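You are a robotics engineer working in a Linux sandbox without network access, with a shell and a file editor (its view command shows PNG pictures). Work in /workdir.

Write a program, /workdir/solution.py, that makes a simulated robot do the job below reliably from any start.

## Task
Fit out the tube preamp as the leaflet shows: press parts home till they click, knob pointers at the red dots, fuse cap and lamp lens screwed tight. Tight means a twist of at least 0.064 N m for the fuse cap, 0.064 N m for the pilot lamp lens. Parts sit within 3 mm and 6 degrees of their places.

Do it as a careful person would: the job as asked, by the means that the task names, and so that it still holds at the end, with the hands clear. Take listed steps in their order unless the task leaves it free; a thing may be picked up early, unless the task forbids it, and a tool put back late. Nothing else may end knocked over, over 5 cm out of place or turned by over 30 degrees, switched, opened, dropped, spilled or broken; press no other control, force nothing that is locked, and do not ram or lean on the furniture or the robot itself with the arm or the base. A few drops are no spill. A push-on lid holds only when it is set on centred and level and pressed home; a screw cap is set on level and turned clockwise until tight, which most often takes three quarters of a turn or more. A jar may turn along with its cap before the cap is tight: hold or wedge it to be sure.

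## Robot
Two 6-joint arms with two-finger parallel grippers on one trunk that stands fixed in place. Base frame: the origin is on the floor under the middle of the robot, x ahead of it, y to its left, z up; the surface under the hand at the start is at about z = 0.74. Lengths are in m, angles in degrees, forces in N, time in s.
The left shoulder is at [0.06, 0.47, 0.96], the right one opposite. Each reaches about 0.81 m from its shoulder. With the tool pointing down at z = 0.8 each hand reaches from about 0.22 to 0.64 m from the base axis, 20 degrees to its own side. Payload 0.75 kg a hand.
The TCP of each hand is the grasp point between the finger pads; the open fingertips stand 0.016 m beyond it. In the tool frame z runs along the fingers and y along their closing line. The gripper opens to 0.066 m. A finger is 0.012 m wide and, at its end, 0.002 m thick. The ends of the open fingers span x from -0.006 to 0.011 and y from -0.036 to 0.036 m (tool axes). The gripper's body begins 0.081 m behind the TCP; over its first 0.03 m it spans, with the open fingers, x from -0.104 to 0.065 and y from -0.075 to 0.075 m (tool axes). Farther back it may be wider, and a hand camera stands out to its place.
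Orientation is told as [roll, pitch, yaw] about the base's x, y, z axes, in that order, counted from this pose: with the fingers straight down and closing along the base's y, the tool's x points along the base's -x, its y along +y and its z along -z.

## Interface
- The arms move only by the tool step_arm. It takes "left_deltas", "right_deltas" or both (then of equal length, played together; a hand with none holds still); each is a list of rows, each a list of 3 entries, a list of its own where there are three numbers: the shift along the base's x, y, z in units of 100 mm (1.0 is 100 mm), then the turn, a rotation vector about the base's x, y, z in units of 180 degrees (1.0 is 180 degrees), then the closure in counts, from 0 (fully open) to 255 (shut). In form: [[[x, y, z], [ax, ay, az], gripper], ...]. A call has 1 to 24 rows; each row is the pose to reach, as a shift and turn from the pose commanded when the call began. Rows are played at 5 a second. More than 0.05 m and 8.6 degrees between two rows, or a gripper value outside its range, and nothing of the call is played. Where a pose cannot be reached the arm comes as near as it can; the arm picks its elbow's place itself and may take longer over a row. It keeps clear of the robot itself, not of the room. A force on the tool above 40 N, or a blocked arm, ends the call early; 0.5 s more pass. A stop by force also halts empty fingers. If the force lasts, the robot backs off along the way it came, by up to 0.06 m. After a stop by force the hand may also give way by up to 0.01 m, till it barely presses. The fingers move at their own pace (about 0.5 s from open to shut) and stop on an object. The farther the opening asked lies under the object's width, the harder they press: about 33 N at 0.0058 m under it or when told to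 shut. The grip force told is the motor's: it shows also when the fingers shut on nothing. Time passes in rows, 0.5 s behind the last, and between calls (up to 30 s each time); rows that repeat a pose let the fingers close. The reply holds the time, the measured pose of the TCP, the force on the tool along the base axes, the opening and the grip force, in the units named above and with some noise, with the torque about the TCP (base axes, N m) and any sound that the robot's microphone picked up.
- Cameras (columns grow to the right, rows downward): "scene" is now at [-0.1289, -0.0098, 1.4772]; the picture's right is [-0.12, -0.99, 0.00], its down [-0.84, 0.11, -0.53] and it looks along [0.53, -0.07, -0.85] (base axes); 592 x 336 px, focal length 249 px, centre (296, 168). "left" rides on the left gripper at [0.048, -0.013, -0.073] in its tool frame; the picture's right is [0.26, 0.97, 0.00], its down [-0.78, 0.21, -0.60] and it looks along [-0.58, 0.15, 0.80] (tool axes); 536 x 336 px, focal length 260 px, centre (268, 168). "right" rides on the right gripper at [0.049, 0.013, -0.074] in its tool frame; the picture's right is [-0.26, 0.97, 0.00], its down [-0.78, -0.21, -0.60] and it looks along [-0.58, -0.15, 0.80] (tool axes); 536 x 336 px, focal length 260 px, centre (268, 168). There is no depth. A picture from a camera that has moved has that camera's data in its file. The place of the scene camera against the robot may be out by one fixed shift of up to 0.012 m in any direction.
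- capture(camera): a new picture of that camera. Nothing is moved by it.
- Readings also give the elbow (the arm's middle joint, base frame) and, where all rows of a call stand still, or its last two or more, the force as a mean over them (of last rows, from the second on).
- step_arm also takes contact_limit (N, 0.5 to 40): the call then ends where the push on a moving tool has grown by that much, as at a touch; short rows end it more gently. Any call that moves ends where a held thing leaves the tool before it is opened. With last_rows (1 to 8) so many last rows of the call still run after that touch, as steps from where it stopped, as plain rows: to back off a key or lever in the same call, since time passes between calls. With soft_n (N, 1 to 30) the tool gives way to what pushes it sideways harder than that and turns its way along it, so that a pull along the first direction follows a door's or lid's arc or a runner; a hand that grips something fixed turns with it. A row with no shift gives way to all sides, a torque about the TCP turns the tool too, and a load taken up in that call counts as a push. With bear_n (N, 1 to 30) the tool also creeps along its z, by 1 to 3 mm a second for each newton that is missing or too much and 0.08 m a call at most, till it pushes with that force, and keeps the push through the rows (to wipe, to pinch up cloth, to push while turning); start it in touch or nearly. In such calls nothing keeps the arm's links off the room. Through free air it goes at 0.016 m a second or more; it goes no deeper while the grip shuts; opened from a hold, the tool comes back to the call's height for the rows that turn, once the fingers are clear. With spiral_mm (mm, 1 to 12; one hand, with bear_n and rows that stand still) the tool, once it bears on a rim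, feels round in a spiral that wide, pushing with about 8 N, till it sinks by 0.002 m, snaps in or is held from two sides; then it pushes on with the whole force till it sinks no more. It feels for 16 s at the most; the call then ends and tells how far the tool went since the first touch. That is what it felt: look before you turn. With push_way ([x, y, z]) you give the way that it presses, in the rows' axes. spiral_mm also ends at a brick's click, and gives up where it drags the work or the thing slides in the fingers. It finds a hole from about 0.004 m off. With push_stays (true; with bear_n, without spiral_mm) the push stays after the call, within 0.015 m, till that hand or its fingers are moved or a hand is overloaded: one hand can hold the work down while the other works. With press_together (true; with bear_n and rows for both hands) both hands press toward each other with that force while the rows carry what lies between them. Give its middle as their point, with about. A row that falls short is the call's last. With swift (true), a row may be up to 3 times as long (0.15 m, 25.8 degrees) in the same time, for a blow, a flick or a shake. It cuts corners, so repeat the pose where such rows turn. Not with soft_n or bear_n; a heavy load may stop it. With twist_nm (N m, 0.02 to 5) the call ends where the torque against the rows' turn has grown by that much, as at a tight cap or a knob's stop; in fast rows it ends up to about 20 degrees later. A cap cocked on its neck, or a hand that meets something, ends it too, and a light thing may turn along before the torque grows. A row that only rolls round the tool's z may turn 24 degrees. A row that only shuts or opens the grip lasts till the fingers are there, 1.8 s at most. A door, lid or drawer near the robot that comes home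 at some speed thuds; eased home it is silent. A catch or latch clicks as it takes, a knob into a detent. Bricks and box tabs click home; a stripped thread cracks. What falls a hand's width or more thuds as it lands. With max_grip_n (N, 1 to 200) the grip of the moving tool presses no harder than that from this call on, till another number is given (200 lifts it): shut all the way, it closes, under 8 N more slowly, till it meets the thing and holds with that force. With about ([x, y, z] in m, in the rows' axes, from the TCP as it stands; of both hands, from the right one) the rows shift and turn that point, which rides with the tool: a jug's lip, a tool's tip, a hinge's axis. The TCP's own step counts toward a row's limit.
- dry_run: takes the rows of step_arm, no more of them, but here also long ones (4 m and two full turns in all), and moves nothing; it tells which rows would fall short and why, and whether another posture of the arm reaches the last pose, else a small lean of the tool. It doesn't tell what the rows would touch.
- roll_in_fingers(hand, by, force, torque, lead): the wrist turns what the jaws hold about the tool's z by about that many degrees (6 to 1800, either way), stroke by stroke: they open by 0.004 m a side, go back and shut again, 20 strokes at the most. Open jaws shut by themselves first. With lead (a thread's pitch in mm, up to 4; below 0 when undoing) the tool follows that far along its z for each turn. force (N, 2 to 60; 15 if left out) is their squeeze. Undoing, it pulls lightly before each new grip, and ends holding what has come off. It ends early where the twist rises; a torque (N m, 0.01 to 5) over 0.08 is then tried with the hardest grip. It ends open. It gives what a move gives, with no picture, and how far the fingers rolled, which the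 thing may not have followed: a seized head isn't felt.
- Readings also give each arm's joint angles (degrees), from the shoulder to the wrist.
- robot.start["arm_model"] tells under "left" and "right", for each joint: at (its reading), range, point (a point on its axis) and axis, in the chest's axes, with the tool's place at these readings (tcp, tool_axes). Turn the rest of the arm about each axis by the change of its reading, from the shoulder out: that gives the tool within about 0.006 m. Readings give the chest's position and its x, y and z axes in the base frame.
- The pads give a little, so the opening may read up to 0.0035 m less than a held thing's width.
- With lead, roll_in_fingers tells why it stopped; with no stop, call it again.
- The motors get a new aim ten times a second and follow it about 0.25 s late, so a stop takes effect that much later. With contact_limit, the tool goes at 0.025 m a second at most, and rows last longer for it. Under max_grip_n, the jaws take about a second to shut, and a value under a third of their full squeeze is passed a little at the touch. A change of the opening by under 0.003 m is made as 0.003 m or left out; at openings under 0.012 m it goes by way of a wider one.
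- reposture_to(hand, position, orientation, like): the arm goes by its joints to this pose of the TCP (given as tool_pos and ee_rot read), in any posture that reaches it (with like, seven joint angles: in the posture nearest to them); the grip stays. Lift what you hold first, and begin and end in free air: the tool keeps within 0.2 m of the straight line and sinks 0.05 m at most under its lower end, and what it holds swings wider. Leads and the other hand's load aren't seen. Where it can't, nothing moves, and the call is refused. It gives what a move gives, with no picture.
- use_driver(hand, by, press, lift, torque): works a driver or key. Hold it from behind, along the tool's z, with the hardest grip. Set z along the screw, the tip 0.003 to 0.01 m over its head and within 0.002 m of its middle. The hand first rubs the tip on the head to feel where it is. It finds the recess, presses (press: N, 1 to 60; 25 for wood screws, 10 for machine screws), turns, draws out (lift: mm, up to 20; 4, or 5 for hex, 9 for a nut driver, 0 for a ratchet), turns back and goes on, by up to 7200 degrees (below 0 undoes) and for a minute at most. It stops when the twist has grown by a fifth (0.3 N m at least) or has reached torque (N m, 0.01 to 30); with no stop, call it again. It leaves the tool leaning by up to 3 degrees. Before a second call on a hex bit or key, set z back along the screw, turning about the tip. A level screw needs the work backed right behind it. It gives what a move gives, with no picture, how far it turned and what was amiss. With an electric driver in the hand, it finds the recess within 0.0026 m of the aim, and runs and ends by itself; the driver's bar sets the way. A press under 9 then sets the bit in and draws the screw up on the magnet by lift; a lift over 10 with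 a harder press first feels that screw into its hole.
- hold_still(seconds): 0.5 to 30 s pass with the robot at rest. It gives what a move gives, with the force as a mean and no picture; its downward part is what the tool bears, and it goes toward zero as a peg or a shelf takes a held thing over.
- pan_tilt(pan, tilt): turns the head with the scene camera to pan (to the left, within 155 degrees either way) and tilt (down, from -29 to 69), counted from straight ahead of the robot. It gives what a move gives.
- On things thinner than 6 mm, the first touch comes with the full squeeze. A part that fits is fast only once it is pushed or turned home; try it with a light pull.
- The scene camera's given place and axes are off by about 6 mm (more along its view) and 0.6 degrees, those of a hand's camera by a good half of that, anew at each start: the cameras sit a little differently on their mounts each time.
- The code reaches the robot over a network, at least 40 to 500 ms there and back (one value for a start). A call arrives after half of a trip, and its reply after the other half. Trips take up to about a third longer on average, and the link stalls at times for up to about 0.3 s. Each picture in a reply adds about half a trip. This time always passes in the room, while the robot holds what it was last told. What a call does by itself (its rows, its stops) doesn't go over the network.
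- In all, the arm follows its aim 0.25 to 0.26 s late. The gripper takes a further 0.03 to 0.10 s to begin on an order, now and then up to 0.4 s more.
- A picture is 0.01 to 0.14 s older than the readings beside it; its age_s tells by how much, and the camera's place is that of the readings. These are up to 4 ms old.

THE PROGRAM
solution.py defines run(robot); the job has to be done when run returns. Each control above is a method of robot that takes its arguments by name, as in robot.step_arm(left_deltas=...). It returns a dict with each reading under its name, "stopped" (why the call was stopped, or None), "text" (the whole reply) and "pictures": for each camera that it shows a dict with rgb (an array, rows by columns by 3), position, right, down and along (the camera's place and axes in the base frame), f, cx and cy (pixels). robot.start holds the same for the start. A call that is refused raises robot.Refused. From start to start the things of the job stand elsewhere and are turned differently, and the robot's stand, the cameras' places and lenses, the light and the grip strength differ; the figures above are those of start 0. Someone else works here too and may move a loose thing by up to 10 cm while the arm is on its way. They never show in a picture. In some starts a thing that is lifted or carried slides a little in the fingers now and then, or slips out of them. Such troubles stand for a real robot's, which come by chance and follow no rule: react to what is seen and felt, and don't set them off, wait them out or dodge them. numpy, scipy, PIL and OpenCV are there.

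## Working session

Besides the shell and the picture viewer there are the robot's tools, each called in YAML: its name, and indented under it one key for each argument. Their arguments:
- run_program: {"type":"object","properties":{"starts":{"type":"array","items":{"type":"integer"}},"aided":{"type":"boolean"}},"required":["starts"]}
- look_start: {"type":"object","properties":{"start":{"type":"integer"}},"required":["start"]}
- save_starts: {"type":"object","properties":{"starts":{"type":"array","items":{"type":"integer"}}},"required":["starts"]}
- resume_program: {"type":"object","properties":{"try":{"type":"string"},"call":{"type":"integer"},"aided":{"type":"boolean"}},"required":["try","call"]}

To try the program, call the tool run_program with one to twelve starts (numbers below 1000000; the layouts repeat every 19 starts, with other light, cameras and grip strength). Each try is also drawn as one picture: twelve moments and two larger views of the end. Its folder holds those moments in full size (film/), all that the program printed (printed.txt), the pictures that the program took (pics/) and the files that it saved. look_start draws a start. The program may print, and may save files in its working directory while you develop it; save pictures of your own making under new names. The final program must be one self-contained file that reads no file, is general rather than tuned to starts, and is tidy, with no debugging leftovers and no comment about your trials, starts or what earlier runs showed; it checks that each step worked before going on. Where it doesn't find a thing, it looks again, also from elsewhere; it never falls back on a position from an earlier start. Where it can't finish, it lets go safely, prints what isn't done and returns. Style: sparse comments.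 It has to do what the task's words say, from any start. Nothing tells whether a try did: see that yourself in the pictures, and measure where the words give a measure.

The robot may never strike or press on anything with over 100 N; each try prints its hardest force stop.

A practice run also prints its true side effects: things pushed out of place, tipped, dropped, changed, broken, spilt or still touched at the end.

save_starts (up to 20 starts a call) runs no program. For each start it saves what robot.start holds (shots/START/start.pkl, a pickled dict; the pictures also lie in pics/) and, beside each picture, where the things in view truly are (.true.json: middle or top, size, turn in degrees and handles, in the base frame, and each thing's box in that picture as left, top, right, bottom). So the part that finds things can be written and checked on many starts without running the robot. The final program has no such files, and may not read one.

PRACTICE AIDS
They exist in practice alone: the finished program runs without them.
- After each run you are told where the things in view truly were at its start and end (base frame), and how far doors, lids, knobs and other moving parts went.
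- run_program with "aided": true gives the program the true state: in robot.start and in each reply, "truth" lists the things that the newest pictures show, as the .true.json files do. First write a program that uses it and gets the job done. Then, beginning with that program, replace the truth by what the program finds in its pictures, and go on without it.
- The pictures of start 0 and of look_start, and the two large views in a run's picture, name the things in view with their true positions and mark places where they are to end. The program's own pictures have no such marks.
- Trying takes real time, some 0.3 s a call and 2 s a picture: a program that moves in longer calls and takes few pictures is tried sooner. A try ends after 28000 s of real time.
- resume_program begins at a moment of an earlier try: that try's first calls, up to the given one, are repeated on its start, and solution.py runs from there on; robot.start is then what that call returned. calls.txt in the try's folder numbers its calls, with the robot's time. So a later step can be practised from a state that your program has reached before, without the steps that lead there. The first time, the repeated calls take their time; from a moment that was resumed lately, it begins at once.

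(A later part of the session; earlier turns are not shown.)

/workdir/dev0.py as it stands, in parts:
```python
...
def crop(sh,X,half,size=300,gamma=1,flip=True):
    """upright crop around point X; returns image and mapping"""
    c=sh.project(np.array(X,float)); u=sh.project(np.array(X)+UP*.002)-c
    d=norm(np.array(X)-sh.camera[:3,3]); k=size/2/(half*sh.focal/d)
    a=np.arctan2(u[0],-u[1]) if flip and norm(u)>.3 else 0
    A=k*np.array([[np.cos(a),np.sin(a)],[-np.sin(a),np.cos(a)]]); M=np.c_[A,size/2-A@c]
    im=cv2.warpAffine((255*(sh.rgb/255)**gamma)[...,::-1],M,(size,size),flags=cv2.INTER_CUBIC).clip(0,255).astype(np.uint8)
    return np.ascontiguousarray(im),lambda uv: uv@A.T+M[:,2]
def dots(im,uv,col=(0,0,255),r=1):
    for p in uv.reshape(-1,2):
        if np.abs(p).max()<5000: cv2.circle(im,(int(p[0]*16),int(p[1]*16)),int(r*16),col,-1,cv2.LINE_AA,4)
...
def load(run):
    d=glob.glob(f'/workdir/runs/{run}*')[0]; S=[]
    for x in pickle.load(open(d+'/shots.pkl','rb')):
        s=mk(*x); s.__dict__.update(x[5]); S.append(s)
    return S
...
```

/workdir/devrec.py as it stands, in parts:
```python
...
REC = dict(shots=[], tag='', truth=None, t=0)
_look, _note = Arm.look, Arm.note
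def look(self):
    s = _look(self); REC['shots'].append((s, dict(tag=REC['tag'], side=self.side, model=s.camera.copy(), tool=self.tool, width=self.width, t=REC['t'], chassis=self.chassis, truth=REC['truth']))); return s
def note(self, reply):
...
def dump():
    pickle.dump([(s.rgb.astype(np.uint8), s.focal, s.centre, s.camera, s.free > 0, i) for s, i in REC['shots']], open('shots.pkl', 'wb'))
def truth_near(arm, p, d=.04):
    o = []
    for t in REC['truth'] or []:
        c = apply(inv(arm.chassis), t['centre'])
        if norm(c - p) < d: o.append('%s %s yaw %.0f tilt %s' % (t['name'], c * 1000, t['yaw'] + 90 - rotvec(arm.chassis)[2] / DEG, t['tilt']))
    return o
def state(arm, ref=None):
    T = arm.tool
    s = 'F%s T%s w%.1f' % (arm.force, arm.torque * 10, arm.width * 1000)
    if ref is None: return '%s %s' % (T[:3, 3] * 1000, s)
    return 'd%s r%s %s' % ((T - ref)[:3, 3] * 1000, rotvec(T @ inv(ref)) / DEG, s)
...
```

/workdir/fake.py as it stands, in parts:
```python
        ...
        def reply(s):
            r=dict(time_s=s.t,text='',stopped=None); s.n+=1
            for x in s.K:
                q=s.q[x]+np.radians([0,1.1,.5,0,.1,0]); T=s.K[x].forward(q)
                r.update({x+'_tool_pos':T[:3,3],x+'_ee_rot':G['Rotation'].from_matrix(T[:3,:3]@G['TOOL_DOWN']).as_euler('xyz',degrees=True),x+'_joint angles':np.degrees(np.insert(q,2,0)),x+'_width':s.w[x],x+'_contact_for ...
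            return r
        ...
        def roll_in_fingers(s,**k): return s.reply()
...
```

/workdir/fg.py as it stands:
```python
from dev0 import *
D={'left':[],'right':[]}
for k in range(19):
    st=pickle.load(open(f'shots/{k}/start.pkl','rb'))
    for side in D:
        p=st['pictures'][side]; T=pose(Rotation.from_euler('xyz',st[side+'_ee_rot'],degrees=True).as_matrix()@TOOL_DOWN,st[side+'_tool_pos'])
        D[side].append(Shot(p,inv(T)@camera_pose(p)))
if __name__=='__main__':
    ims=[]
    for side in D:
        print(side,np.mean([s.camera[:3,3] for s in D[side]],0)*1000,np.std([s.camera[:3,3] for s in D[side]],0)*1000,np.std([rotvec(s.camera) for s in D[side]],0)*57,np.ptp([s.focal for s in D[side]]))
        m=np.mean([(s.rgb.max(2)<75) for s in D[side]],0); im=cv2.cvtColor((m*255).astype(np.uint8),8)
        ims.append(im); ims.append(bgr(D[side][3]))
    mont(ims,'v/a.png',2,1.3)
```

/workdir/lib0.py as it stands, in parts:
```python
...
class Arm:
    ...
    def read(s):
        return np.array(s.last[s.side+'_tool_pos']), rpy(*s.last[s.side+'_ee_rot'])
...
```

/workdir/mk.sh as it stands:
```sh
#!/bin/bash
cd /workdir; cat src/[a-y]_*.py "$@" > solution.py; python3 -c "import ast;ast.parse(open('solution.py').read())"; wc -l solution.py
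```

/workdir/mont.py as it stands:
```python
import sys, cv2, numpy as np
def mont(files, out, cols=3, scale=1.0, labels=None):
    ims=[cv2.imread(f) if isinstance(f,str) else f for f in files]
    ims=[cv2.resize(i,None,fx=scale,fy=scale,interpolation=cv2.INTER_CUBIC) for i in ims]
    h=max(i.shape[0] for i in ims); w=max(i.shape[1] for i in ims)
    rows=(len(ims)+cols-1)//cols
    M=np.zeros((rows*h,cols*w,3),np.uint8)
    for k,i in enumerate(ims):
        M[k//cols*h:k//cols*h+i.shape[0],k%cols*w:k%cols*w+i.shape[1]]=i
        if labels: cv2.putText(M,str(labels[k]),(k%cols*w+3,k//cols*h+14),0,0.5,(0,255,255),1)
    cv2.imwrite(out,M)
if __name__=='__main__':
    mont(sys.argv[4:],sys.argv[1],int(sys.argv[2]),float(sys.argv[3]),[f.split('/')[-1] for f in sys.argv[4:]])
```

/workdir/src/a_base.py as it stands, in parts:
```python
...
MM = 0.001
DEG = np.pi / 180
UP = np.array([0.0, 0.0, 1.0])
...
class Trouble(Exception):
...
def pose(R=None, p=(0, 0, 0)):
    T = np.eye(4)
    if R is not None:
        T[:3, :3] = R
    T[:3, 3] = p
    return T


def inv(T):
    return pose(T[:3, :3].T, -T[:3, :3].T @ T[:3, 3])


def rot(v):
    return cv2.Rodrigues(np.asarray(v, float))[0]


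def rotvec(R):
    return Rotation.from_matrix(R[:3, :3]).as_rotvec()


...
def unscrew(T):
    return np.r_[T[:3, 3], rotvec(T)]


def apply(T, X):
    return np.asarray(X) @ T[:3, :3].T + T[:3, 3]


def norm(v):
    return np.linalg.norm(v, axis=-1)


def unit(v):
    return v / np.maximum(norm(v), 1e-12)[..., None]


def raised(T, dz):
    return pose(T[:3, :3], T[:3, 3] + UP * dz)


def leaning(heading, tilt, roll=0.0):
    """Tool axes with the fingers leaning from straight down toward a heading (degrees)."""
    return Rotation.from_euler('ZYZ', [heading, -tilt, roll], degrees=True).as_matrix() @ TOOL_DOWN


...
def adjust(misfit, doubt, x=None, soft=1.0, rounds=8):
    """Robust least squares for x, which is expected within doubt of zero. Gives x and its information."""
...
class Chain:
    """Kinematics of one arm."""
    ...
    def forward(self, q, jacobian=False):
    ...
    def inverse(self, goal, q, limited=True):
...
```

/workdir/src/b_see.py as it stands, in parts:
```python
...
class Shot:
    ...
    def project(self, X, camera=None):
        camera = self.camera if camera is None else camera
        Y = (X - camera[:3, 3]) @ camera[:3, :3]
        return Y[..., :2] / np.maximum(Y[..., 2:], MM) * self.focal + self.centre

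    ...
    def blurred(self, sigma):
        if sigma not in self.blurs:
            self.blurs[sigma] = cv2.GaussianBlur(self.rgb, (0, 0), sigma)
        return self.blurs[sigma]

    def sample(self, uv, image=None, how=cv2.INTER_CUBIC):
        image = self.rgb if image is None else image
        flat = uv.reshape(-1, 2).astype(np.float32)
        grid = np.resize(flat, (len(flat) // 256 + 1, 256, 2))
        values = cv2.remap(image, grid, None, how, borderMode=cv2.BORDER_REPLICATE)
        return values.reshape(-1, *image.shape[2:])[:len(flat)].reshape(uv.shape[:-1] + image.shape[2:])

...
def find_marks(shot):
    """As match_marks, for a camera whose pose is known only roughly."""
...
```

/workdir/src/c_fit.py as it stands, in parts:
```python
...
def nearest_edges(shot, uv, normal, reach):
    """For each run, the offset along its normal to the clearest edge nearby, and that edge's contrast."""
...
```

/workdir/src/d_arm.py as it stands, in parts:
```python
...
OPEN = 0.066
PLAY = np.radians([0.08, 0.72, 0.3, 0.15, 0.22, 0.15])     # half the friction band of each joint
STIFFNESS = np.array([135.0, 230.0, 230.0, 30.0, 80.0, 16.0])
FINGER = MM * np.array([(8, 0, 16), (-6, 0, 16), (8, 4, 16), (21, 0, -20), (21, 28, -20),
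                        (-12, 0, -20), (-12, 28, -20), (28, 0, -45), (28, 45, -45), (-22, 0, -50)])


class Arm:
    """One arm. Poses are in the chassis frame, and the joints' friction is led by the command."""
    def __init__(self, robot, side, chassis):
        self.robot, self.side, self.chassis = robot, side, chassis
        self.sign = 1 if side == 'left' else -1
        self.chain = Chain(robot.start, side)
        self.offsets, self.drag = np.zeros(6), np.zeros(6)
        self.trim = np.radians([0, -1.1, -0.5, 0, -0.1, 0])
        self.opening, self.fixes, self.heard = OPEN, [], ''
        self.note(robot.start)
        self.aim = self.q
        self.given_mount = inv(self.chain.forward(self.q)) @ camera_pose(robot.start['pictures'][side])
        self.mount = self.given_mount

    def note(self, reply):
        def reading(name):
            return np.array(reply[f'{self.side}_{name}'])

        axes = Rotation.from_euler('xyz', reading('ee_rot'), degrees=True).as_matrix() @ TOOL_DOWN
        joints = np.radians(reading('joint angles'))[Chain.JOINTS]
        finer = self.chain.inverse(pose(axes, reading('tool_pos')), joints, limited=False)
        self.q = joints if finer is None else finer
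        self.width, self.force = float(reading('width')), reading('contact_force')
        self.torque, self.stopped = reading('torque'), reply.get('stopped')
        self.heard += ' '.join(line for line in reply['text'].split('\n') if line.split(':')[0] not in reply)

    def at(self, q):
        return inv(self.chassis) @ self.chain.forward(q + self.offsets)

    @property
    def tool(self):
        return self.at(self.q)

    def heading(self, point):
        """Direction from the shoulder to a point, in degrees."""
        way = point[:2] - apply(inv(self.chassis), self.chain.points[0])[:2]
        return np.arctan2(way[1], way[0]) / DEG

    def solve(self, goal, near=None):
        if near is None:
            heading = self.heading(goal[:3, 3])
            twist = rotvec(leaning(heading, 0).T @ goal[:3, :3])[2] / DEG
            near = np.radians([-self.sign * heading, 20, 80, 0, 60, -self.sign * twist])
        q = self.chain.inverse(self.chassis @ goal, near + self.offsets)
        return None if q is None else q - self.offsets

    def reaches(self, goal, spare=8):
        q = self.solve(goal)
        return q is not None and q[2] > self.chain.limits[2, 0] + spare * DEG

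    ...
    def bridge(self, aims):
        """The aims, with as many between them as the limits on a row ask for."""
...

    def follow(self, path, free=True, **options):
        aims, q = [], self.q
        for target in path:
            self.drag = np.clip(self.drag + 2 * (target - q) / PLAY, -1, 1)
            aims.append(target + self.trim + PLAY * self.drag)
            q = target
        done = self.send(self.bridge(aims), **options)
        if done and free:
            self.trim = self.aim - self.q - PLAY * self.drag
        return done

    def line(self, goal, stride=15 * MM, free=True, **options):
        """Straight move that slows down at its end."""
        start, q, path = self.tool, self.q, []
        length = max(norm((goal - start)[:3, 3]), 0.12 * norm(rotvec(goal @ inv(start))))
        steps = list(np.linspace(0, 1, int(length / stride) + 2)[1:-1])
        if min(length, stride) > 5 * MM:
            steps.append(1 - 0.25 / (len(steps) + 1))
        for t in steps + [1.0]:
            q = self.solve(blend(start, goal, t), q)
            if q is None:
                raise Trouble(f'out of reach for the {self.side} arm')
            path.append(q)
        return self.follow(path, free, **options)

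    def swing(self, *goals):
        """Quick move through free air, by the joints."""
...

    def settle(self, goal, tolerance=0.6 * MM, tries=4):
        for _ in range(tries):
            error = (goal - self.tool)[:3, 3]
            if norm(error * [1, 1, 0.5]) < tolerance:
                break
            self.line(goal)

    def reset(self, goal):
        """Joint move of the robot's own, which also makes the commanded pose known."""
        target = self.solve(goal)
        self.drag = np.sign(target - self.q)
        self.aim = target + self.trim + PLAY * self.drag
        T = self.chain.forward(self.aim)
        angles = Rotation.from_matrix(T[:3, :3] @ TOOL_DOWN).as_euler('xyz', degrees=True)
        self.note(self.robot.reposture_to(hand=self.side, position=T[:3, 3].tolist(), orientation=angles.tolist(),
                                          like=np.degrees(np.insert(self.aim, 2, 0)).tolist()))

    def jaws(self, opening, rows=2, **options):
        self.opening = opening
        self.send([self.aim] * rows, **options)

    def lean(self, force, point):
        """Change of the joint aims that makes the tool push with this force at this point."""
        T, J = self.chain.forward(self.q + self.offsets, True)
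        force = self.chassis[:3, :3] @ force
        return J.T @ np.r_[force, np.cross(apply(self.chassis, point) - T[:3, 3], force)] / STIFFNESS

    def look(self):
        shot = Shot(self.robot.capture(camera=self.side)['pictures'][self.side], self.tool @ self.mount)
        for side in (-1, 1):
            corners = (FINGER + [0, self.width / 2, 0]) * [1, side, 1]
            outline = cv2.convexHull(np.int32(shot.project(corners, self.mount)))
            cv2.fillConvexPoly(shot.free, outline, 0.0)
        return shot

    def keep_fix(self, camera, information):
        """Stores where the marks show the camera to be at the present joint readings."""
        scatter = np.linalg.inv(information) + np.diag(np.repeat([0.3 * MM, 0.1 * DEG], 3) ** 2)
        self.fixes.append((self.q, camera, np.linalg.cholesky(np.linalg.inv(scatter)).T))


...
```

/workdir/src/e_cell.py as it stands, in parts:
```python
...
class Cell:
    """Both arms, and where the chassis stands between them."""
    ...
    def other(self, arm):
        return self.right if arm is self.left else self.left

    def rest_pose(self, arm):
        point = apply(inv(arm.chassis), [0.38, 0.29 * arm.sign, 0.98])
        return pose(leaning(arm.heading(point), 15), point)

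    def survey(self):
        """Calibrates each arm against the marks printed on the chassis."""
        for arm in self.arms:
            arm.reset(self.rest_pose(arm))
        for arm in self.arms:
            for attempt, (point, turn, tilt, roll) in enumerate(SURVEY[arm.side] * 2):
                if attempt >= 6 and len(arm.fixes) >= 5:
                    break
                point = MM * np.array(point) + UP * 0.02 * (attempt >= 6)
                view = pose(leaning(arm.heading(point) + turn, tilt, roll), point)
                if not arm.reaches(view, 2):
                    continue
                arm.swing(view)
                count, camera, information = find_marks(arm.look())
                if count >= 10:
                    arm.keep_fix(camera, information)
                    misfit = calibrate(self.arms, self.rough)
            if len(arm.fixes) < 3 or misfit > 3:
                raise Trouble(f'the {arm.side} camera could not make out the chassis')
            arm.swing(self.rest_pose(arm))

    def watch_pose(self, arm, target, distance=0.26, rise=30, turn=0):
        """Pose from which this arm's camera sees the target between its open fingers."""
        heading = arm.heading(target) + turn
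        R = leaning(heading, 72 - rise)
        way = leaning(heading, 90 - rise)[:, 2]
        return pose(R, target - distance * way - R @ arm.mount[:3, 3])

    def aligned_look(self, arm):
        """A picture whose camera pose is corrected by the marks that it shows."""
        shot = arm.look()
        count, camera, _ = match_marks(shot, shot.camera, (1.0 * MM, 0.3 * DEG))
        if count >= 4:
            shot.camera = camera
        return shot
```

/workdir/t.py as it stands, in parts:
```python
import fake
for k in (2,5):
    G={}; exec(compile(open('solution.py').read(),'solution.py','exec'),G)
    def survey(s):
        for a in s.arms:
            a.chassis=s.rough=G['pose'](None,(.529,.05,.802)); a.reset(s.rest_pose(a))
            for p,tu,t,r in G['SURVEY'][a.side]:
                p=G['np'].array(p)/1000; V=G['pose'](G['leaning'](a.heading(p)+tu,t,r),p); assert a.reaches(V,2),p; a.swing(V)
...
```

View /workdir/v/a.png

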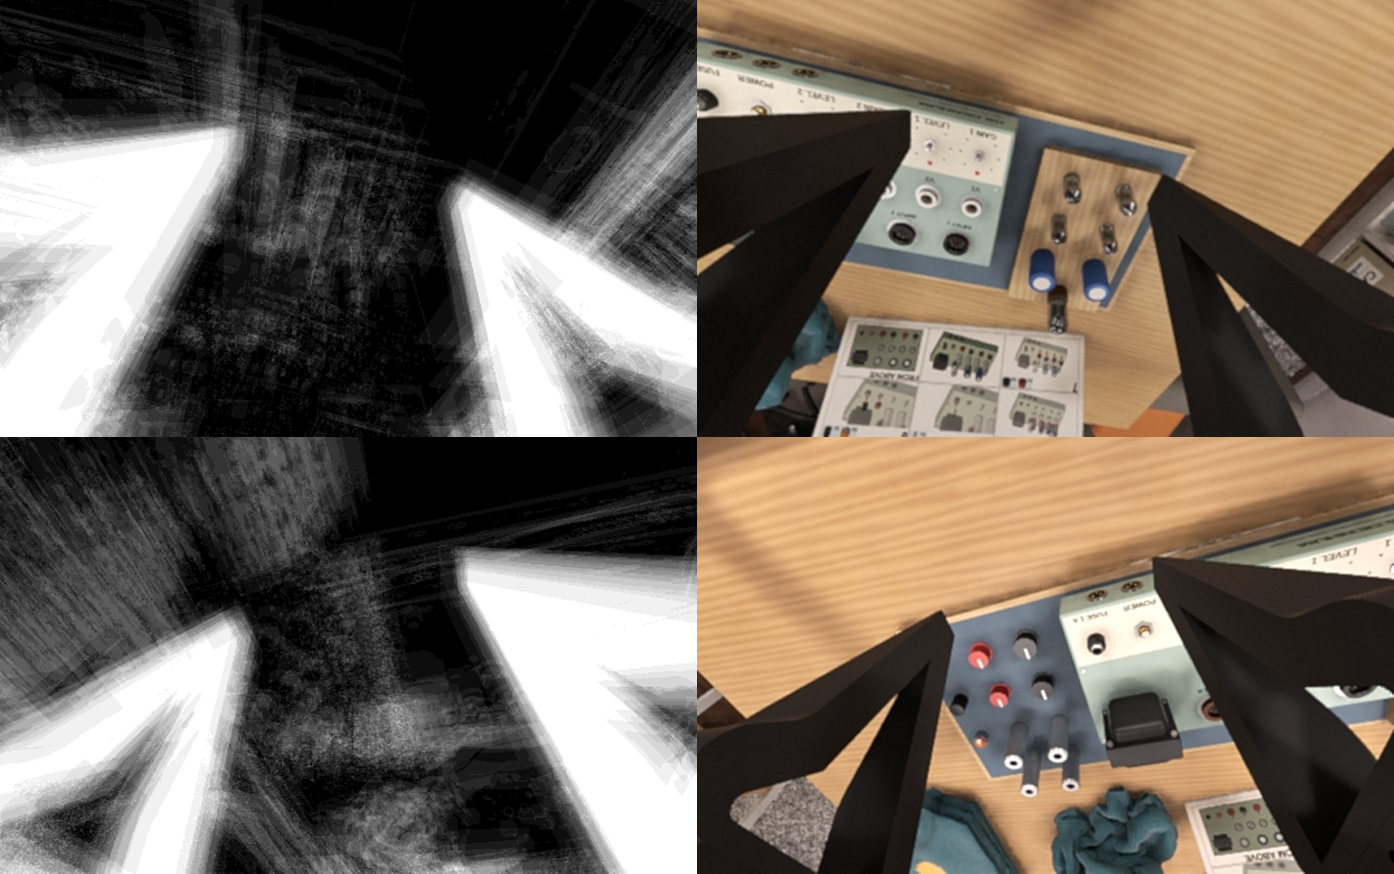

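```bash
cd /workdir; cat > fg2.py <<'E'
from fg import *
def edges(g,w=.066):
    xa,xb,zt,kx,ky,t0=g; t=((np.arange(16)+.5)/16).reshape(4,4,1); P=[];Dr=[]
    for s in(-1,1):
        m=np.array([1,s,1])
        for a,b,tt in (((xa,0,zt),(xb,0,zt),np.linspace(.25,.75,4).reshape(1,4,1)),((xa-kx*32,0,zt-32),(xa-2*kx,0,zt-2),t),((xb+2*kx,t0+2*ky,zt-2),(xb+kx*22,t0+ky*22,zt-22),t)):
            a,b=(np.array(a)*MM+[0,w/2,0])*m,(np.array(b)*MM+[0,w/2,0])*m
            P.append(a+(b-a)*tt); Dr.append(s*(b-a)+0*tt)
    return np.concatenate(P),np.concatenate(Dr)
def drawn(sh,P,Dr):
    uv=sh.project(P); w=unit(sh.project(P+.01*Dr)-uv); return uv,w[...,::-1]*[1,-1]
g=np.array([-4,6,16,.36,.5,1.]); S=D['left']+D['right']; off=[]
P,Dr=edges(g); G=np.stack(np.meshgrid(*[np.arange(-9,9.1,1.5)*MM]*3),-1).reshape(-1,3)
for sh in S:
    uv,n=drawn(sh,P+G[:,None,None],Dr); im=np.log(sh.blurred(1.5).max(2)+20)
    d=(sh.sample(uv+3*n,im)-sh.sample(uv-3*n,im)).mean(2); sc=np.tanh(d*2).mean(1); k=np.abs(sc).argmax(); off.append(G[k])
print(sc[k]); off=np.array(off)
from scipy.optimize import least_squares
for reach in (6,4,3,2,2):
    O=[]; P,Dr=edges(g)
    for sh,o in zip(S,off):
        uv,n=drawn(sh,P+o,Dr); s,c=nearest_edges(sh,uv,n,reach); O.append((uv+s[:,None,None]*n,n,c/(c+20)))
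    def f(v):
        P,_=edges(v[:6]); o=v[6:].reshape(-1,3)
        return np.concatenate([((sh.project(P+d*MM)-uv)*n).sum(-1).mean(1)*w for sh,d,(uv,n,w) in zip(S,o,O)]+[v[6:]*.03,(v[:6]-[-4,6,16,.36,.5,1])*[0,0,0,5,0,1]])
    r=least_squares(f,np.r_[g,off.ravel()/MM],loss='soft_l1',f_scale=.3,max_nfev=15); g=r.x[:6]; off=r.x[6:].reshape(-1,3)*MM
    print(g,np.median(abs(r.fun)))
o=off/MM; print(o[:19].mean(0),o[:19].std(0),o[19:].mean(0),o[19:].std(0)); print(o[[2,5,21,24]])
print(np.abs(r.fun[:38*18]).reshape(38,18).mean(1))
E
python3 fg2.py
```

```text
0.587748
[-3.78  6.52 19.74  0.19  0.47  1.42] 0.31723434365032493
[-4.16  6.42 20.92  0.19  0.46  1.44] 0.2483362130032983
[-1.83  8.42 16.32  0.2   0.46  1.1 ] 0.17713369978811555
[-1.74  8.4  16.43  0.2   0.45  1.07] 0.1472120166307884
[-1.74  8.37 16.45  0.2   0.45  1.11] 0.14352035665056181
[-0.12 -0.   -0.86] [2.6 2.8 4.6] [0.16 0.39 1.11] [3.11 1.96 3.02]
[[ 0.43 -0.8  -2.19]
 [-0.54  4.9   1.59]
 [-0.13 -0.93 -2.7 ]
 [ 0.36  1.81  1.63]]
[0.29 0.25 0.27 0.28 0.34 0.24 0.27 0.2  0.43 0.36 0.36 0.23 0.23 0.27 0.34 0.32 0.35 0.43 0.18 0.31 0.37 0.37 0.33 0.42 0.37 0.21 0.28 0.24 0.3  0.28 0.31 0.28 0.46 0.22 0.26 0.36 0.42 0.29]
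```

```bash
cd /workdir; cat > t2.py <<'E'
from dev0 import *
np.set_printoptions(linewidth=200,formatter={'float':lambda x:'%6.2f'%x})
L=pickle.load(open('runs/007_start7/log.pkl','rb'))
K=Chain(pickle.load(open('shots/7/start.pkl','rb')),'left')
for tag,qc,q,qj,F,t in L[19:]:
    print('%4s'%tag,np.degrees(qj-qc),np.degrees(q-qj),(K.forward(q)-K.forward(qj))[:3,3]*1000)
E
python3 t2.py
```

```text
 d2h [  0.03   0.34   0.21   0.18   0.39  -0.42] [  0.03  -0.05   0.11  -0.04  -0.11   0.10] [ -0.27  -0.11  -0.03]
  U1 [  0.03   1.86   0.81   0.19  -0.12  -0.32] [  0.02   0.07   0.01  -0.10   0.07   0.13] [ -0.24   0.25  -0.94]
  D1 [  0.03   0.34   0.11   0.18   0.49  -0.42] [  0.04  -0.03   0.05  -0.04  -0.07   0.11] [ -0.18  -0.22   0.07]
  U1 [  0.03   1.86   1.31   0.19  -0.42  -0.32] [  0.01   0.07  -0.10  -0.10   0.09   0.12] [  0.17   0.02  -0.21]
  D1 [  0.03   0.44   0.01   0.18   0.39  -0.42] [ -0.04  -0.01   0.07   0.15  -0.11  -0.08] [  0.01   0.01  -0.19]
  Us [  0.03   1.96   0.71   0.19  -0.02  -0.32] [  0.01   0.02   0.07  -0.10  -0.03   0.11] [ -0.06   0.28  -0.58]
  Ds [  0.03   0.34   0.21   0.28   0.29  -0.42] [ -0.03  -0.00   0.12   0.04  -0.06  -0.08] [ -0.15   0.38  -0.69]
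  Us [  0.03   1.96   0.81   0.19  -0.12  -0.32] [ -0.01  -0.06   0.08   0.05  -0.06  -0.00] [ -0.06   0.09   0.22]
  Ds [  0.03   0.34   0.11   0.28   0.29  -0.42] [ -0.06  -0.02   0.10   0.06  -0.02  -0.11] [  0.00   0.57  -0.35]
  Us [  0.03   1.86   0.91   0.19  -0.02  -0.32] [ -0.03   0.00   0.05   0.05  -0.10  -0.02] [  0.15   0.07  -0.23]
  Ds [  0.03   0.34   0.11   0.28   0.39  -0.42] [ -0.07   0.04  -0.03   0.07   0.05  -0.13] [  0.34   0.47  -0.29]
  j3 [  0.03   0.44   0.11  -0.02   0.19  -0.02] [ -0.05  -0.01   0.08   0.02  -0.12  -0.04] [  0.34   0.40  -0.24]
  j3 [  0.03   0.44   0.31  -0.42   0.09   0.18] [ -0.06  -0.03   0.10  -0.00  -0.12   0.02] [  0.35   0.52  -0.18]
  j3 [  0.03   0.44   0.31  -0.12   0.09   0.08] [ -0.05  -0.04   0.09   0.04  -0.00  -0.05] [  0.01   0.58  -0.19]
  j3 [  0.03   0.44   0.31  -0.42   0.09   0.08] [ -0.05  -0.03   0.10   0.04  -0.02  -0.05] [  0.01   0.58  -0.29]
  j3 [  0.03   0.44   0.31  -0.02   0.09  -0.02] [ -0.04   0.05   0.02  -0.09   0.07   0.02] [  0.12   0.74  -0.83]
  j3 [  0.03   0.44   0.31  -0.02   0.09   0.08] [ -0.05   0.01   0.12   0.01  -0.09  -0.01] [  0.07   0.57  -0.80]
  j3 [  0.03   0.54   0.31   0.08   0.09   0.28] [ -0.01  -0.07   0.12  -0.08  -0.10   0.06] [  0.06   0.33   0.08]
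  j3 [  0.03   0.54   0.31   0.18   0.09  -0.02] [ -0.05   0.00   0.01   0.04   0.05  -0.07] [  0.14   0.44  -0.12]
  j3 [  0.03   0.54   0.31   0.08   0.09  -0.02] [ -0.05   0.00   0.00   0.08   0.05  -0.08] [  0.10   0.37  -0.12]
  j4 [  0.03   0.54   0.31  -0.12   0.39   0.08] [ -0.02   0.04   0.01  -0.03   0.01   0.03] [  0.09   0.27  -0.48]
  j4 [  0.03   0.54   0.41  -0.02  -0.21   0.08] [ -0.05   0.01   0.05   0.02   0.00  -0.10] [  0.09   0.47  -0.39]
  j4 [  0.03   0.54   0.51  -0.12  -0.21   0.08] [ -0.01  -0.01  -0.01  -0.03   0.07   0.03] [  0.01   0.28   0.03]
  j4 [  0.03   0.54   0.51  -0.12  -0.11   0.08] [ -0.05   0.01  -0.01  -0.01  -0.04  -0.01] [  0.47   0.28   0.05]
  j4 [  0.03   0.54   0.51  -0.12  -0.11   0.08] [ -0.03   0.01  -0.02  -0.02  -0.03   0.01] [  0.40   0.17   0.10]
  j4 [  0.03   0.54   0.41  -0.32   0.49   0.18] [ -0.05   0.04   0.05   0.11  -0.03  -0.15] [  0.01   0.28  -0.65]
  j4 [  0.03   0.54   0.41  -0.32   0.49   0.08] [ -0.04   0.03   0.06   0.11  -0.04  -0.05] [ -0.03   0.28  -0.67]
  j4 [  0.03   0.64   0.41  -0.22   0.39   0.08] [ -0.03  -0.00  -0.07   0.00   0.12  -0.03] [  0.16   0.31   0.27]
  j4 [  0.03   0.64   0.41  -0.22   0.39   0.08] [ -0.02  -0.04   0.05  -0.00  -0.05  -0.01] [  0.14   0.20   0.20]
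```

```bash
cd /workdir; cat > t2.py <<'E'
from dev0 import *
ims=[];lab=[]
for r,t in (('009_start2','tube:hover'),('009_start5','lens:after'),('009_start5','lens:show')):
    S=[s for s in load(r) if s.tag==t]; w,s=S if 'show' not in t else S[::-1]
    X=apply(w.tool,[0,0,-.05]); im,f=crop(s,X,.11,560,.6)
    for y in (0,): dots(im,f(s.project(apply(w.tool,[[0,y,z*MM] for z in range(-120,17,10)]+[[x*MM,y,-.081] for x in range(-100,70,10)]))),r=1.5)
    ims.append(im)
mont(ims,'v/a.png',3,1)
E
python3 t2.py
```

```text
(no output)
```

View /workdir/v/a.png

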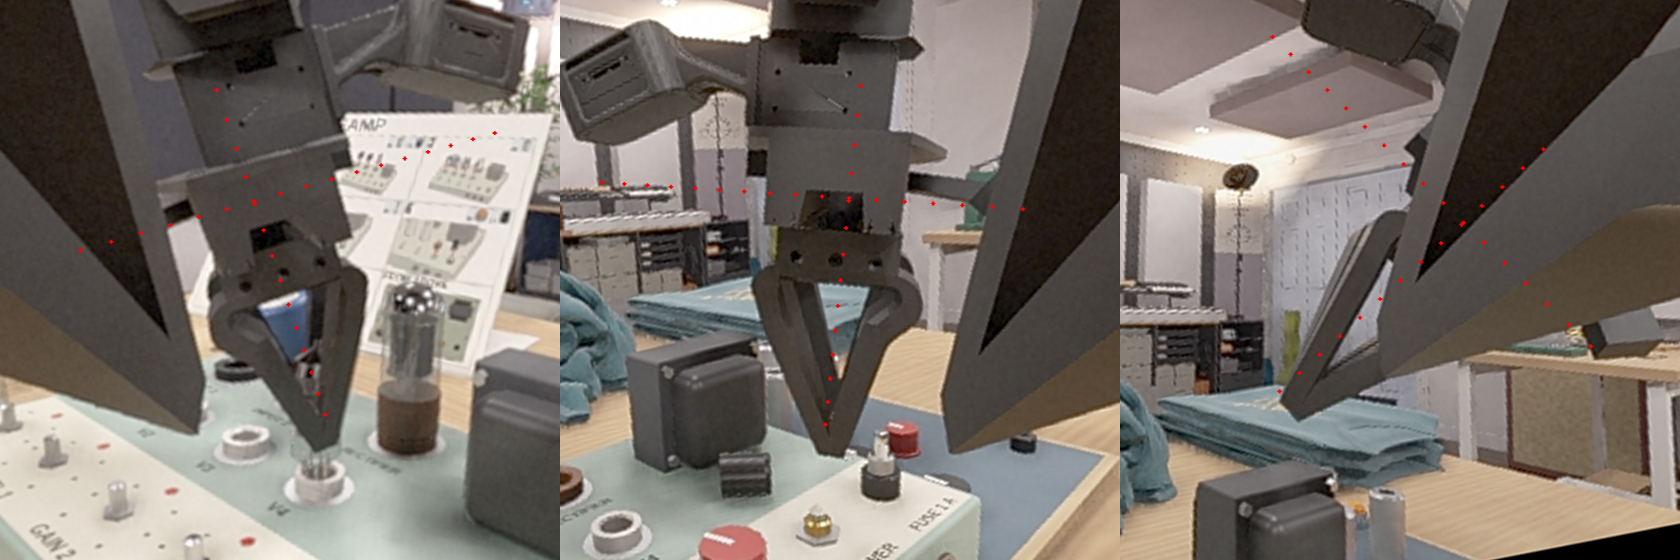

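```bash
cd /workdir; cat > t2.py <<'E'
from dev0 import *
ims=[];lab=[]
P={'rect':((153,268,-10),(62,-22,30),.055),'xfmr':((90,230,-15),(62,50,30),.045),'tube':((20,235,-15),(2,-22,30),.04),'shield':((88,-215,-20),(2,-22,75),.045),'knob':((-50,-275,-42),(-62,-30,18),.028),'fuse':((-50,-335,-34),(-58,-131,30),.028),'cap':((15,-335,-38),(-58,-131,36),.028)}
rows=[[],[],[]]
for r,names in (('009_start2',('rect','xfmr','tube','shield')),('009_start5',('knob','fuse','cap'))):
    S=load(r)
    for n in names:
        a,b,h=P[n]
        rows[0].append(crop([s for s in S if s.tag==n+':pre'][1],np.array(a)*MM,h,260,.85)[0])
        w,s=[s for s in S if s.tag==n+':hover']
        rows[1].append(crop(w,np.array(b)*MM,h,260,.85)[0]); rows[2].append(crop(s,np.array(b)*MM,h,260,.85)[0])
mont(sum(rows,[]),'v/a.png',7,1)
E
python3 t2.py
```

```text
(no output)
```

View /workdir/v/a.png

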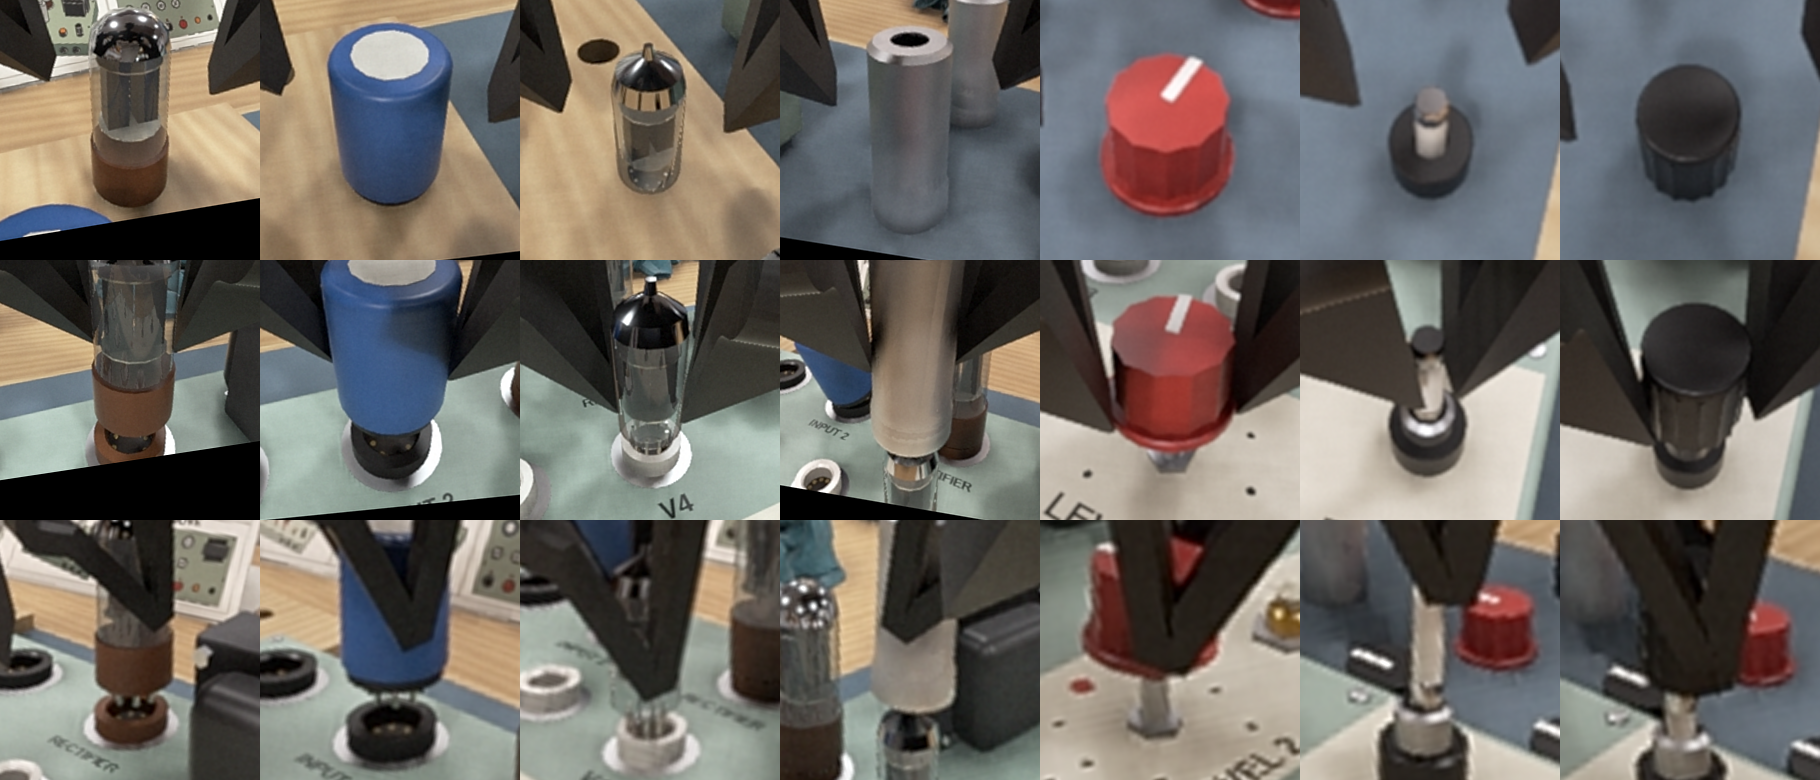

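```bash
cd /workdir; python3 - <<'E'
p='src/d_arm.py'; s=open(p).read()
s=s.replace('''FINGER = MM * np.array([(8, 0, 16), (-6, 0, 16), (8, 4, 16), (21, 0, -20), (21, 28, -20),
                        (-12, 0, -20), (-12, 28, -20), (28, 0, -45), (28, 45, -45), (-22, 0, -50)])
''','''# Corners of a finger from its pad's middle line, a little on the large side.
FINGER = MM * np.array([(6.5, 0, 17.5), (-6.5, 0, 17.5), (6.5, 3, 17.5), (-6.5, 3, 17.5), (14, 0, -20),
                        (15, 21, -20), (-14, 0, -20), (-15, 21, -20), (21, 0, -42), (28, 45, -42),
                        (-22, 0, -50), (-26, 35, -50)])
FINGER_EDGES = MM * np.array([((-2.5, 0, 16.4), (2.5, 0, 16.4), (1, 0, 0)),
                              ((-11.4, 0, -15.6), (-5.4, 0, 14.4), (0.2, 0, 1)),
                              ((5.4, 2.0, 14.4), (9.4, 11.0, -5.6), (0.2, 0.45, -1))])
''')
s=s.replace("self.mount = self.given_mount\n","self.mount, self.jaw = self.given_mount, np.eye(4)\n")
s=s.replace("return inv(self.chassis) @ self.chain.forward(q + self.offsets)\n","return inv(self.chassis) @ self.chain.forward(q + self.offsets) @ self.jaw\n")
s=s.replace("self.chain.inverse(self.chassis @ goal, near + self.offsets)","self.chain.inverse(self.chassis @ goal @ inv(self.jaw), near + self.offsets)")
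a=s.index("    def follow("); b=s.index("    def line(")
s=s[:a]+'''    def follow(self, path, free=True, steady=False, **options):
        """Goes through the joint readings of the path. A steady shoulder is not led back."""
        aims, q, turned_at = [], self.q, self.q
        for target in path:
            drag = np.where(np.abs(target - q) > 0.02 * DEG, np.sign(target - q), self.drag)
            drag[1] = 1 if steady else drag[1]
            turned_at, self.drag, q = np.where(drag == self.drag, turned_at, q), drag, target
            aims.append(target + self.trim + PLAY * self.drag)
        done = self.send(self.bridge(aims), **options)
        if done and free:
            short = q - self.q
            telling = ((self.q - turned_at) * self.drag > 0.1 * DEG) | (short * self.drag > 0)
            self.trim = self.trim + short * telling
        return done

'''+s[b:]
a=s.index("    def settle("); b=s.index("    def reset(")
s=s[:a]+'''    def descend(self, goal, tolerance=0.7 * MM):
        """Comes down onto a pose in ever shorter steps, each of which makes up for the last."""
        for height in MM * np.array([12, 7, 4, 2, 0.7, 0, -0.3, -0.6, -0.9]):
            error = (self.tool - goal)[:3, 3]
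            if error[2] < 1.2 * MM and norm(error[:2]) < tolerance:
                break
            if error[2] > height + MM or height < MM:
                self.line(raised(goal, height), 8 * MM, steady=True)

'''+s[b:]
a=s.index("    def keep_fix(")
s=s[:a]+'''    def find_fingers(self, shots):
        """Moves the tool frame to the middle of the fingertips, as the camera shows them."""
        shot = shots[0]
        shot.rgb, shot.blurs, shot.camera = np.max([s.rgb for s in shots], 0), {}, self.mount
        shot.free = np.ones_like(shot.free)
        t = (np.arange(16).reshape(4, 4, 1) + 0.5) / 16
        runs = [((a + t * (b - a) + [0, OPEN / 2, 0]) * [1, side, 1], (0 * t + way) * [side, 1, side])
                for side in (-1, 1) for a, b, way in FINGER_EDGES]
        points, tangents = map(np.concatenate, zip(*runs))

        def drawn(shift):
            uv = shot.project(points + shift)
            return uv, unit(shot.project(points + shift + 0.1 * tangents) - uv)[..., ::-1] * [1, -1]

        usual = np.array([3.3 * MM, 0, 0])
        shifts = usual + MM * np.mgrid[-6:6.1:1.5, -6:6.1:1.5, -9:9.1:1.5].reshape(3, -1).T
        uv, normal = drawn(shifts[:, None, None])
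        light = np.log(shot.blurred(1.5).max(2) + 20)
        contrast = (shot.sample(uv + 3 * normal, light) - shot.sample(uv - 3 * normal, light)).mean(2)
        shift = shifts[np.abs(np.tanh(contrast).mean(1)).argmax()]
        for reach in (5, 3, 2):
            uv, normal = drawn(shift)
            offset, _ = nearest_edges(shot, uv, normal, reach)
            shift = usual + adjust(lambda v: (((drawn(usual + v)[0] - uv) * normal).sum(2).mean(1) - offset) / 0.5,
                                   [3 * MM] * 3, shift - usual)[0]
        self.jaw = pose(None, shift)
        self.mount, self.given_mount = inv(self.jaw) @ self.mount, inv(self.jaw) @ self.given_mount

'''+s[a:]
open(p,'w').write(s)
p='src/e_cell.py'; s=open(p).read()
s=s.replace("""        for arm in self.arms:
            for attempt,""","""        shots = {arm: [] for arm in self.arms}
        for arm in self.arms:
            for attempt,""")
s=s.replace("count, camera, information = find_marks(arm.look())","shots[arm].append(arm.look())\n                count, camera, information = find_marks(shots[arm][-1])")
s=s.replace("""            arm.swing(self.rest_pose(arm))

    def watch""","""            arm.swing(self.rest_pose(arm))
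        for arm in self.arms:
            arm.find_fingers(shots[arm])

    def watch""")
open(p,'w').write(s)
p='devrec.py'; s=open(p).read()
a=s.index("def note("); b=s.index("Arm.look, Arm.note")
s=s[:a]+'''STD = ('time_s', 'left_', 'right_', 'chest', 'head pan')
def note(self, reply):
    _note(self, reply); REC['t'] = reply['time_s']
    h = ' / '.join(l for l in reply['text'].split('\\n') if l.strip() and not l.startswith(STD))
    if h or self.stopped: print('   [%.0f %s %s] %s | %s' % (REC['t'], self.side, REC['tag'], self.stopped or '', h[:300]))
_send = Arm.send
REC['log'] = []
def send(self, aims, **o):
    q0 = self.q; r = _send(self, aims, **o)
    REC['log'].append(dict(side=self.side, tag=REC['tag'], t=REC['t'], q0=q0, aims=np.array(aims), q=self.q, drag=self.drag.copy(), trim=self.trim.copy(), F=self.force, M=self.torque, tool=self.tool, w=self.width)); return r
Arm.send = send
'''+s[b:]
s=s.replace("open('shots.pkl', 'wb'))","open('shots.pkl', 'wb')); pickle.dump(REC['log'], open('log.pkl', 'wb'))")
a=s.index("def truth_near"); b=s.index("def state")
s=s[:a]+'''def true_frame(arm):
    if 'frame' not in REC:
        for t in (REC['truth'] or []) + list(arm.robot.start.get('truth') or []):
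            if 'chassis' in t['name']: REC['frame'] = pose(rot(UP * (t['yaw'] + 90) * DEG), (t['centre'][0], t['centre'][1], .802))
    return REC.get('frame', arm.chassis)
def truth_near(arm, p, d=.03):
    o = []; W = true_frame(arm)
    for t in REC['truth'] or []:
        c = apply(inv(W), t['centre'])
        if norm(c - p) < d and 'chassis' not in t['name']: o.append('%s %s yaw %.0f tilt %s' % (t['name'].split()[-1], np.round(c * 1000 - [0, 0, t['size'][2] * 500], 1), t['yaw'] + 90 - rotvec(W)[2] / DEG, t['tilt']))
    return o
'''+s[b:]
s=s.replace("s = 'F%s T%s w%.1f' % (arm.force, arm.torque * 10, arm.width * 1000)","s = 'F%s' % (arm.force.round().astype(int),)")
s=s.replace("dict(tag=REC['tag'],","dict(true=true_frame(self), tag=REC['tag'],")
open(p,'w').write(s)
E
cat > exp4.py <<'E'

def plan(arm, pts):
    h = np.mean([arm.heading(p) for p in pts])
    for t in range(0, 50, 3):
        R = leaning(h, t)
        if all(arm.reaches(pose(R, p), 10) for p in pts): print('tilt', t, 'heading', h); return R
    raise Trouble('no reach')

def press(arm, force, point, rows=3):
    push = arm.lean(-UP * force, point)
    goal = arm.q + arm.trim + PLAY * np.sign(push) * [0, 1, 1, 0, 1, 0] + push
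    arm.send(arm.bridge(list(np.linspace(arm.aim, goal, rows + 1)[1:]) + [goal]))

def relax(arm):
    arm.send(arm.bridge([(arm.aim + arm.q + arm.trim) / 2, arm.q + arm.trim]))
    arm.drag = np.zeros(6)

def one(c, arm, name, src, dst, grip, dia, entry, seat, lift, forces=(6, 12, 18, 24, 30), off=(0, 0), screwit=False, squeeze=200, heading=None):
    obs = c.other(arm); src = np.array(src) * MM; dst = np.array([dst[0] + off[0], dst[1] + off[1], seat]) * MM
    g = UP * grip * MM; up = lambda p, z: np.r_[p[:2], z * MM]
    R = plan(arm, [src + g, up(src, lift) + g, dst + g, up(dst, lift) + g])
    G = pose(R, src + g); print('=====', name)
    if screwit: G = G @ pose(None, (.002, 0, 0))
    REC['tag'] = name + ':pre'
    arm.opening = OPEN
    arm.swing(pose(R, up(src, 95)))
    back = raised(G @ pose(None, (0, 0, -0.015)), .03)
    arm.line(raised(back, .02)); arm.look()
    arm.opening = min(OPEN, dia * MM + .016)
    arm.line(back); arm.look(); print('truth', truth_near(arm, src + g / 2))
    REC['tag'] = name + ':at'; arm.line(raised(G, .02)); arm.descend(G, MM); print(state(arm, G)); arm.look()
    arm.jaws(0, 3, max_grip_n=squeeze); print('shut', state(arm, G), arm.width); REC['tag'] = name + ':shut'; arm.look()
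    held = inv(arm.tool) @ pose(None, src)
    at = lambda p: pose(None, p) @ inv(held)
    arm.line(at(src + UP * .015), 4 * MM); print('lift', state(arm, at(src + UP * .015)))
    arm.line(at(up(src, lift))); REC['tag'] = name + ':lift'; arm.look()
    arm.swing(at(up(dst, lift)))
    obs.swing(c.watch_pose(obs, up(dst, entry)))
    REC['tag'] = name + ':high'; c.aligned_look(arm); c.aligned_look(obs)
    T = at(up(dst, entry + 2)); REC['tag'] = name + ':hover'; arm.descend(T); print('settled', state(arm, T))
    c.aligned_look(arm); c.aligned_look(obs); print('truth', truth_near(arm, up(dst, entry) + g / 2))
    E = at(dst); REC['tag'] = name + ':down'
    q = arm.solve(at(up(dst, entry + 1)), arm.q)
    for z in np.linspace(entry, seat - 3, 5 if entry - seat < 25 else 9):
        prev, q = q, arm.solve(at(up(dst, z)), q); arm.drag[[1, 4]] = np.sign(q - prev)[[1, 4]]
        arm.send(arm.bridge([(q + prev) / 2 + arm.trim + PLAY * arm.drag, q + arm.trim + PLAY * arm.drag])); print('z %.0f' % (z - seat), state(arm, E))
    c.aligned_look(arm); c.aligned_look(obs); print('truth', truth_near(arm, dst + g / 2)); REC['tag'] = name + ':pushed'
    for f in forces:
        if (arm.tool - E)[2, 3] > .004 and f > 12: break
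        press(arm, f, (arm.tool @ held)[:3, 3]); print('push', f, state(arm, E))
    c.aligned_look(arm); c.aligned_look(obs); print('truth', truth_near(arm, dst + g / 2))
    relax(arm); print('relaxed', state(arm, E))
    if screwit:
        for k in range(4):
            r = c.robot.roll_in_fingers(hand=arm.side, by=180, force=12, torque=0.08, lead=1); arm.note(r); print('rolled', state(arm, E), arm.torque)
            REC['tag'] = name + ':rolled'; c.aligned_look(obs); arm.look(); print('truth', truth_near(arm, dst + g / 2))
        arm.aim = arm.q + arm.trim
    elif name != 'fuse':
        press(arm, -4, (arm.tool @ held)[:3, 3]); print('pull', state(arm, E)); relax(arm)
    arm.jaws(min(OPEN, dia * MM + .014), max_grip_n=200); print('open', state(arm, E))
    arm.line(raised(arm.tool @ pose(None, (0, 0, -.03)), .025)); REC['tag'] = name + ':after'; c.aligned_look(arm); c.aligned_look(obs); print('truth', truth_near(arm, dst + g / 2))
    obs.swing(c.rest_pose(obs))
    arm.swing(pose(leaning(arm.heading(dst), 35), up(arm.tool[:3, 3], 130))); arm.reset(c.rest_pose(arm))

def run(robot):
    c = Cell(robot); c.survey()
    print('chassis', c.left.chassis[:3, 3] * 1000, rotvec(c.left.chassis) / DEG, REC['t'])
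    for a in c.arms: print(len(a.fixes), a.offsets / DEG, unscrew(inv(a.given_mount) @ a.mount) * np.repeat([1000, 57.3], 3), 'jaw', a.jaw[:3, 3] * 1000)
    L, R = c.arms
    mode = int(round(robot.start['left_tool_pos'][0] * 1e4))
    if abs(mode - 4087) > 6:
        one(c, L, 'rect', (153, 268, -43), (62, -22), 48, 32, 8, 1, 35)
        one(c, L, 'xfmr', (90, 230, -43), (62, 50), 38, 36, 8, 1, 35)
        one(c, L, 'tube', (20, 235, -43), (2, -22), 34, 21, 8, 1, 35)
        one(c, R, 'shield', (88, -275, -50), (2, -22), 42, 25, 60, 1, 80)
    if abs(mode - 4580) > 6:
        one(c, R, 'fuse', (-50, -335, -50), (-58, -131), 38, 6, 20, 11, 45, forces=(), squeeze=12)
        one(c, R, 'lens', (88, -335, -50), (-58, -83), 19, 20, 14, 4, 55, forces=(4,), screwit=True)
        one(c, R, 'cap', (15, -335, -50), (-58, -131), 22, 21, 32, 16, 55, forces=(4,), screwit=True)
        one(c, R, 'knob', (-50, -275, -50), (-62, -30), 21, 26, 12, 3, 55)
E
./mk.sh exp4.py devrec.py; python3 t.py | grep 'gaps\|Error\|Trouble\|line '
cat > t2.py <<'E'
from dev0 import *
for r,k in (('009_start2',2),('009_start5',5)):
    class R: start=pickle.load(open(f'shots/{k}/start.pkl','rb'))
    for side in('left','right'):
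        S=[s for s in load(r) if s.tag=='' and s.side==side]
        a=Arm(R,side,np.eye(4)); a.find_fingers(S); print(len(S),a.jaw[:3,3]*1000-[3.3,0,0])
E
python3 t2.py
```

```text
804 solution.py
gaps [101, 101, 33, 4, 149, 207, 114, 186, 530, 32, 31, 81, 292, 146, 33, 45, 268, 446, 39, 39, 54, 422, 58, 40, 88, 221]
  File "solution.py", line 802, in run
  File "solution.py", line 745, in run
  File "solution.py", line 726, in one
  File "solution.py", line 483, in line
    raise Trouble(f'out of reach for the {self.side} arm')
Trouble: out of reach for the right arm
gaps [93, 92, 29, 3, 137, 207, 114, 178, 251, 47, 36, 428, 187, 42, 45, 230, 48, 43, 121, 412, 50, 47, 117]
6 [ 0.6  -0.89 -2.54]
6 [-0.26 -1.16 -2.65]
6 [ 1.95  2.28 -4.47]
6 [0.27 1.68 1.84]
```

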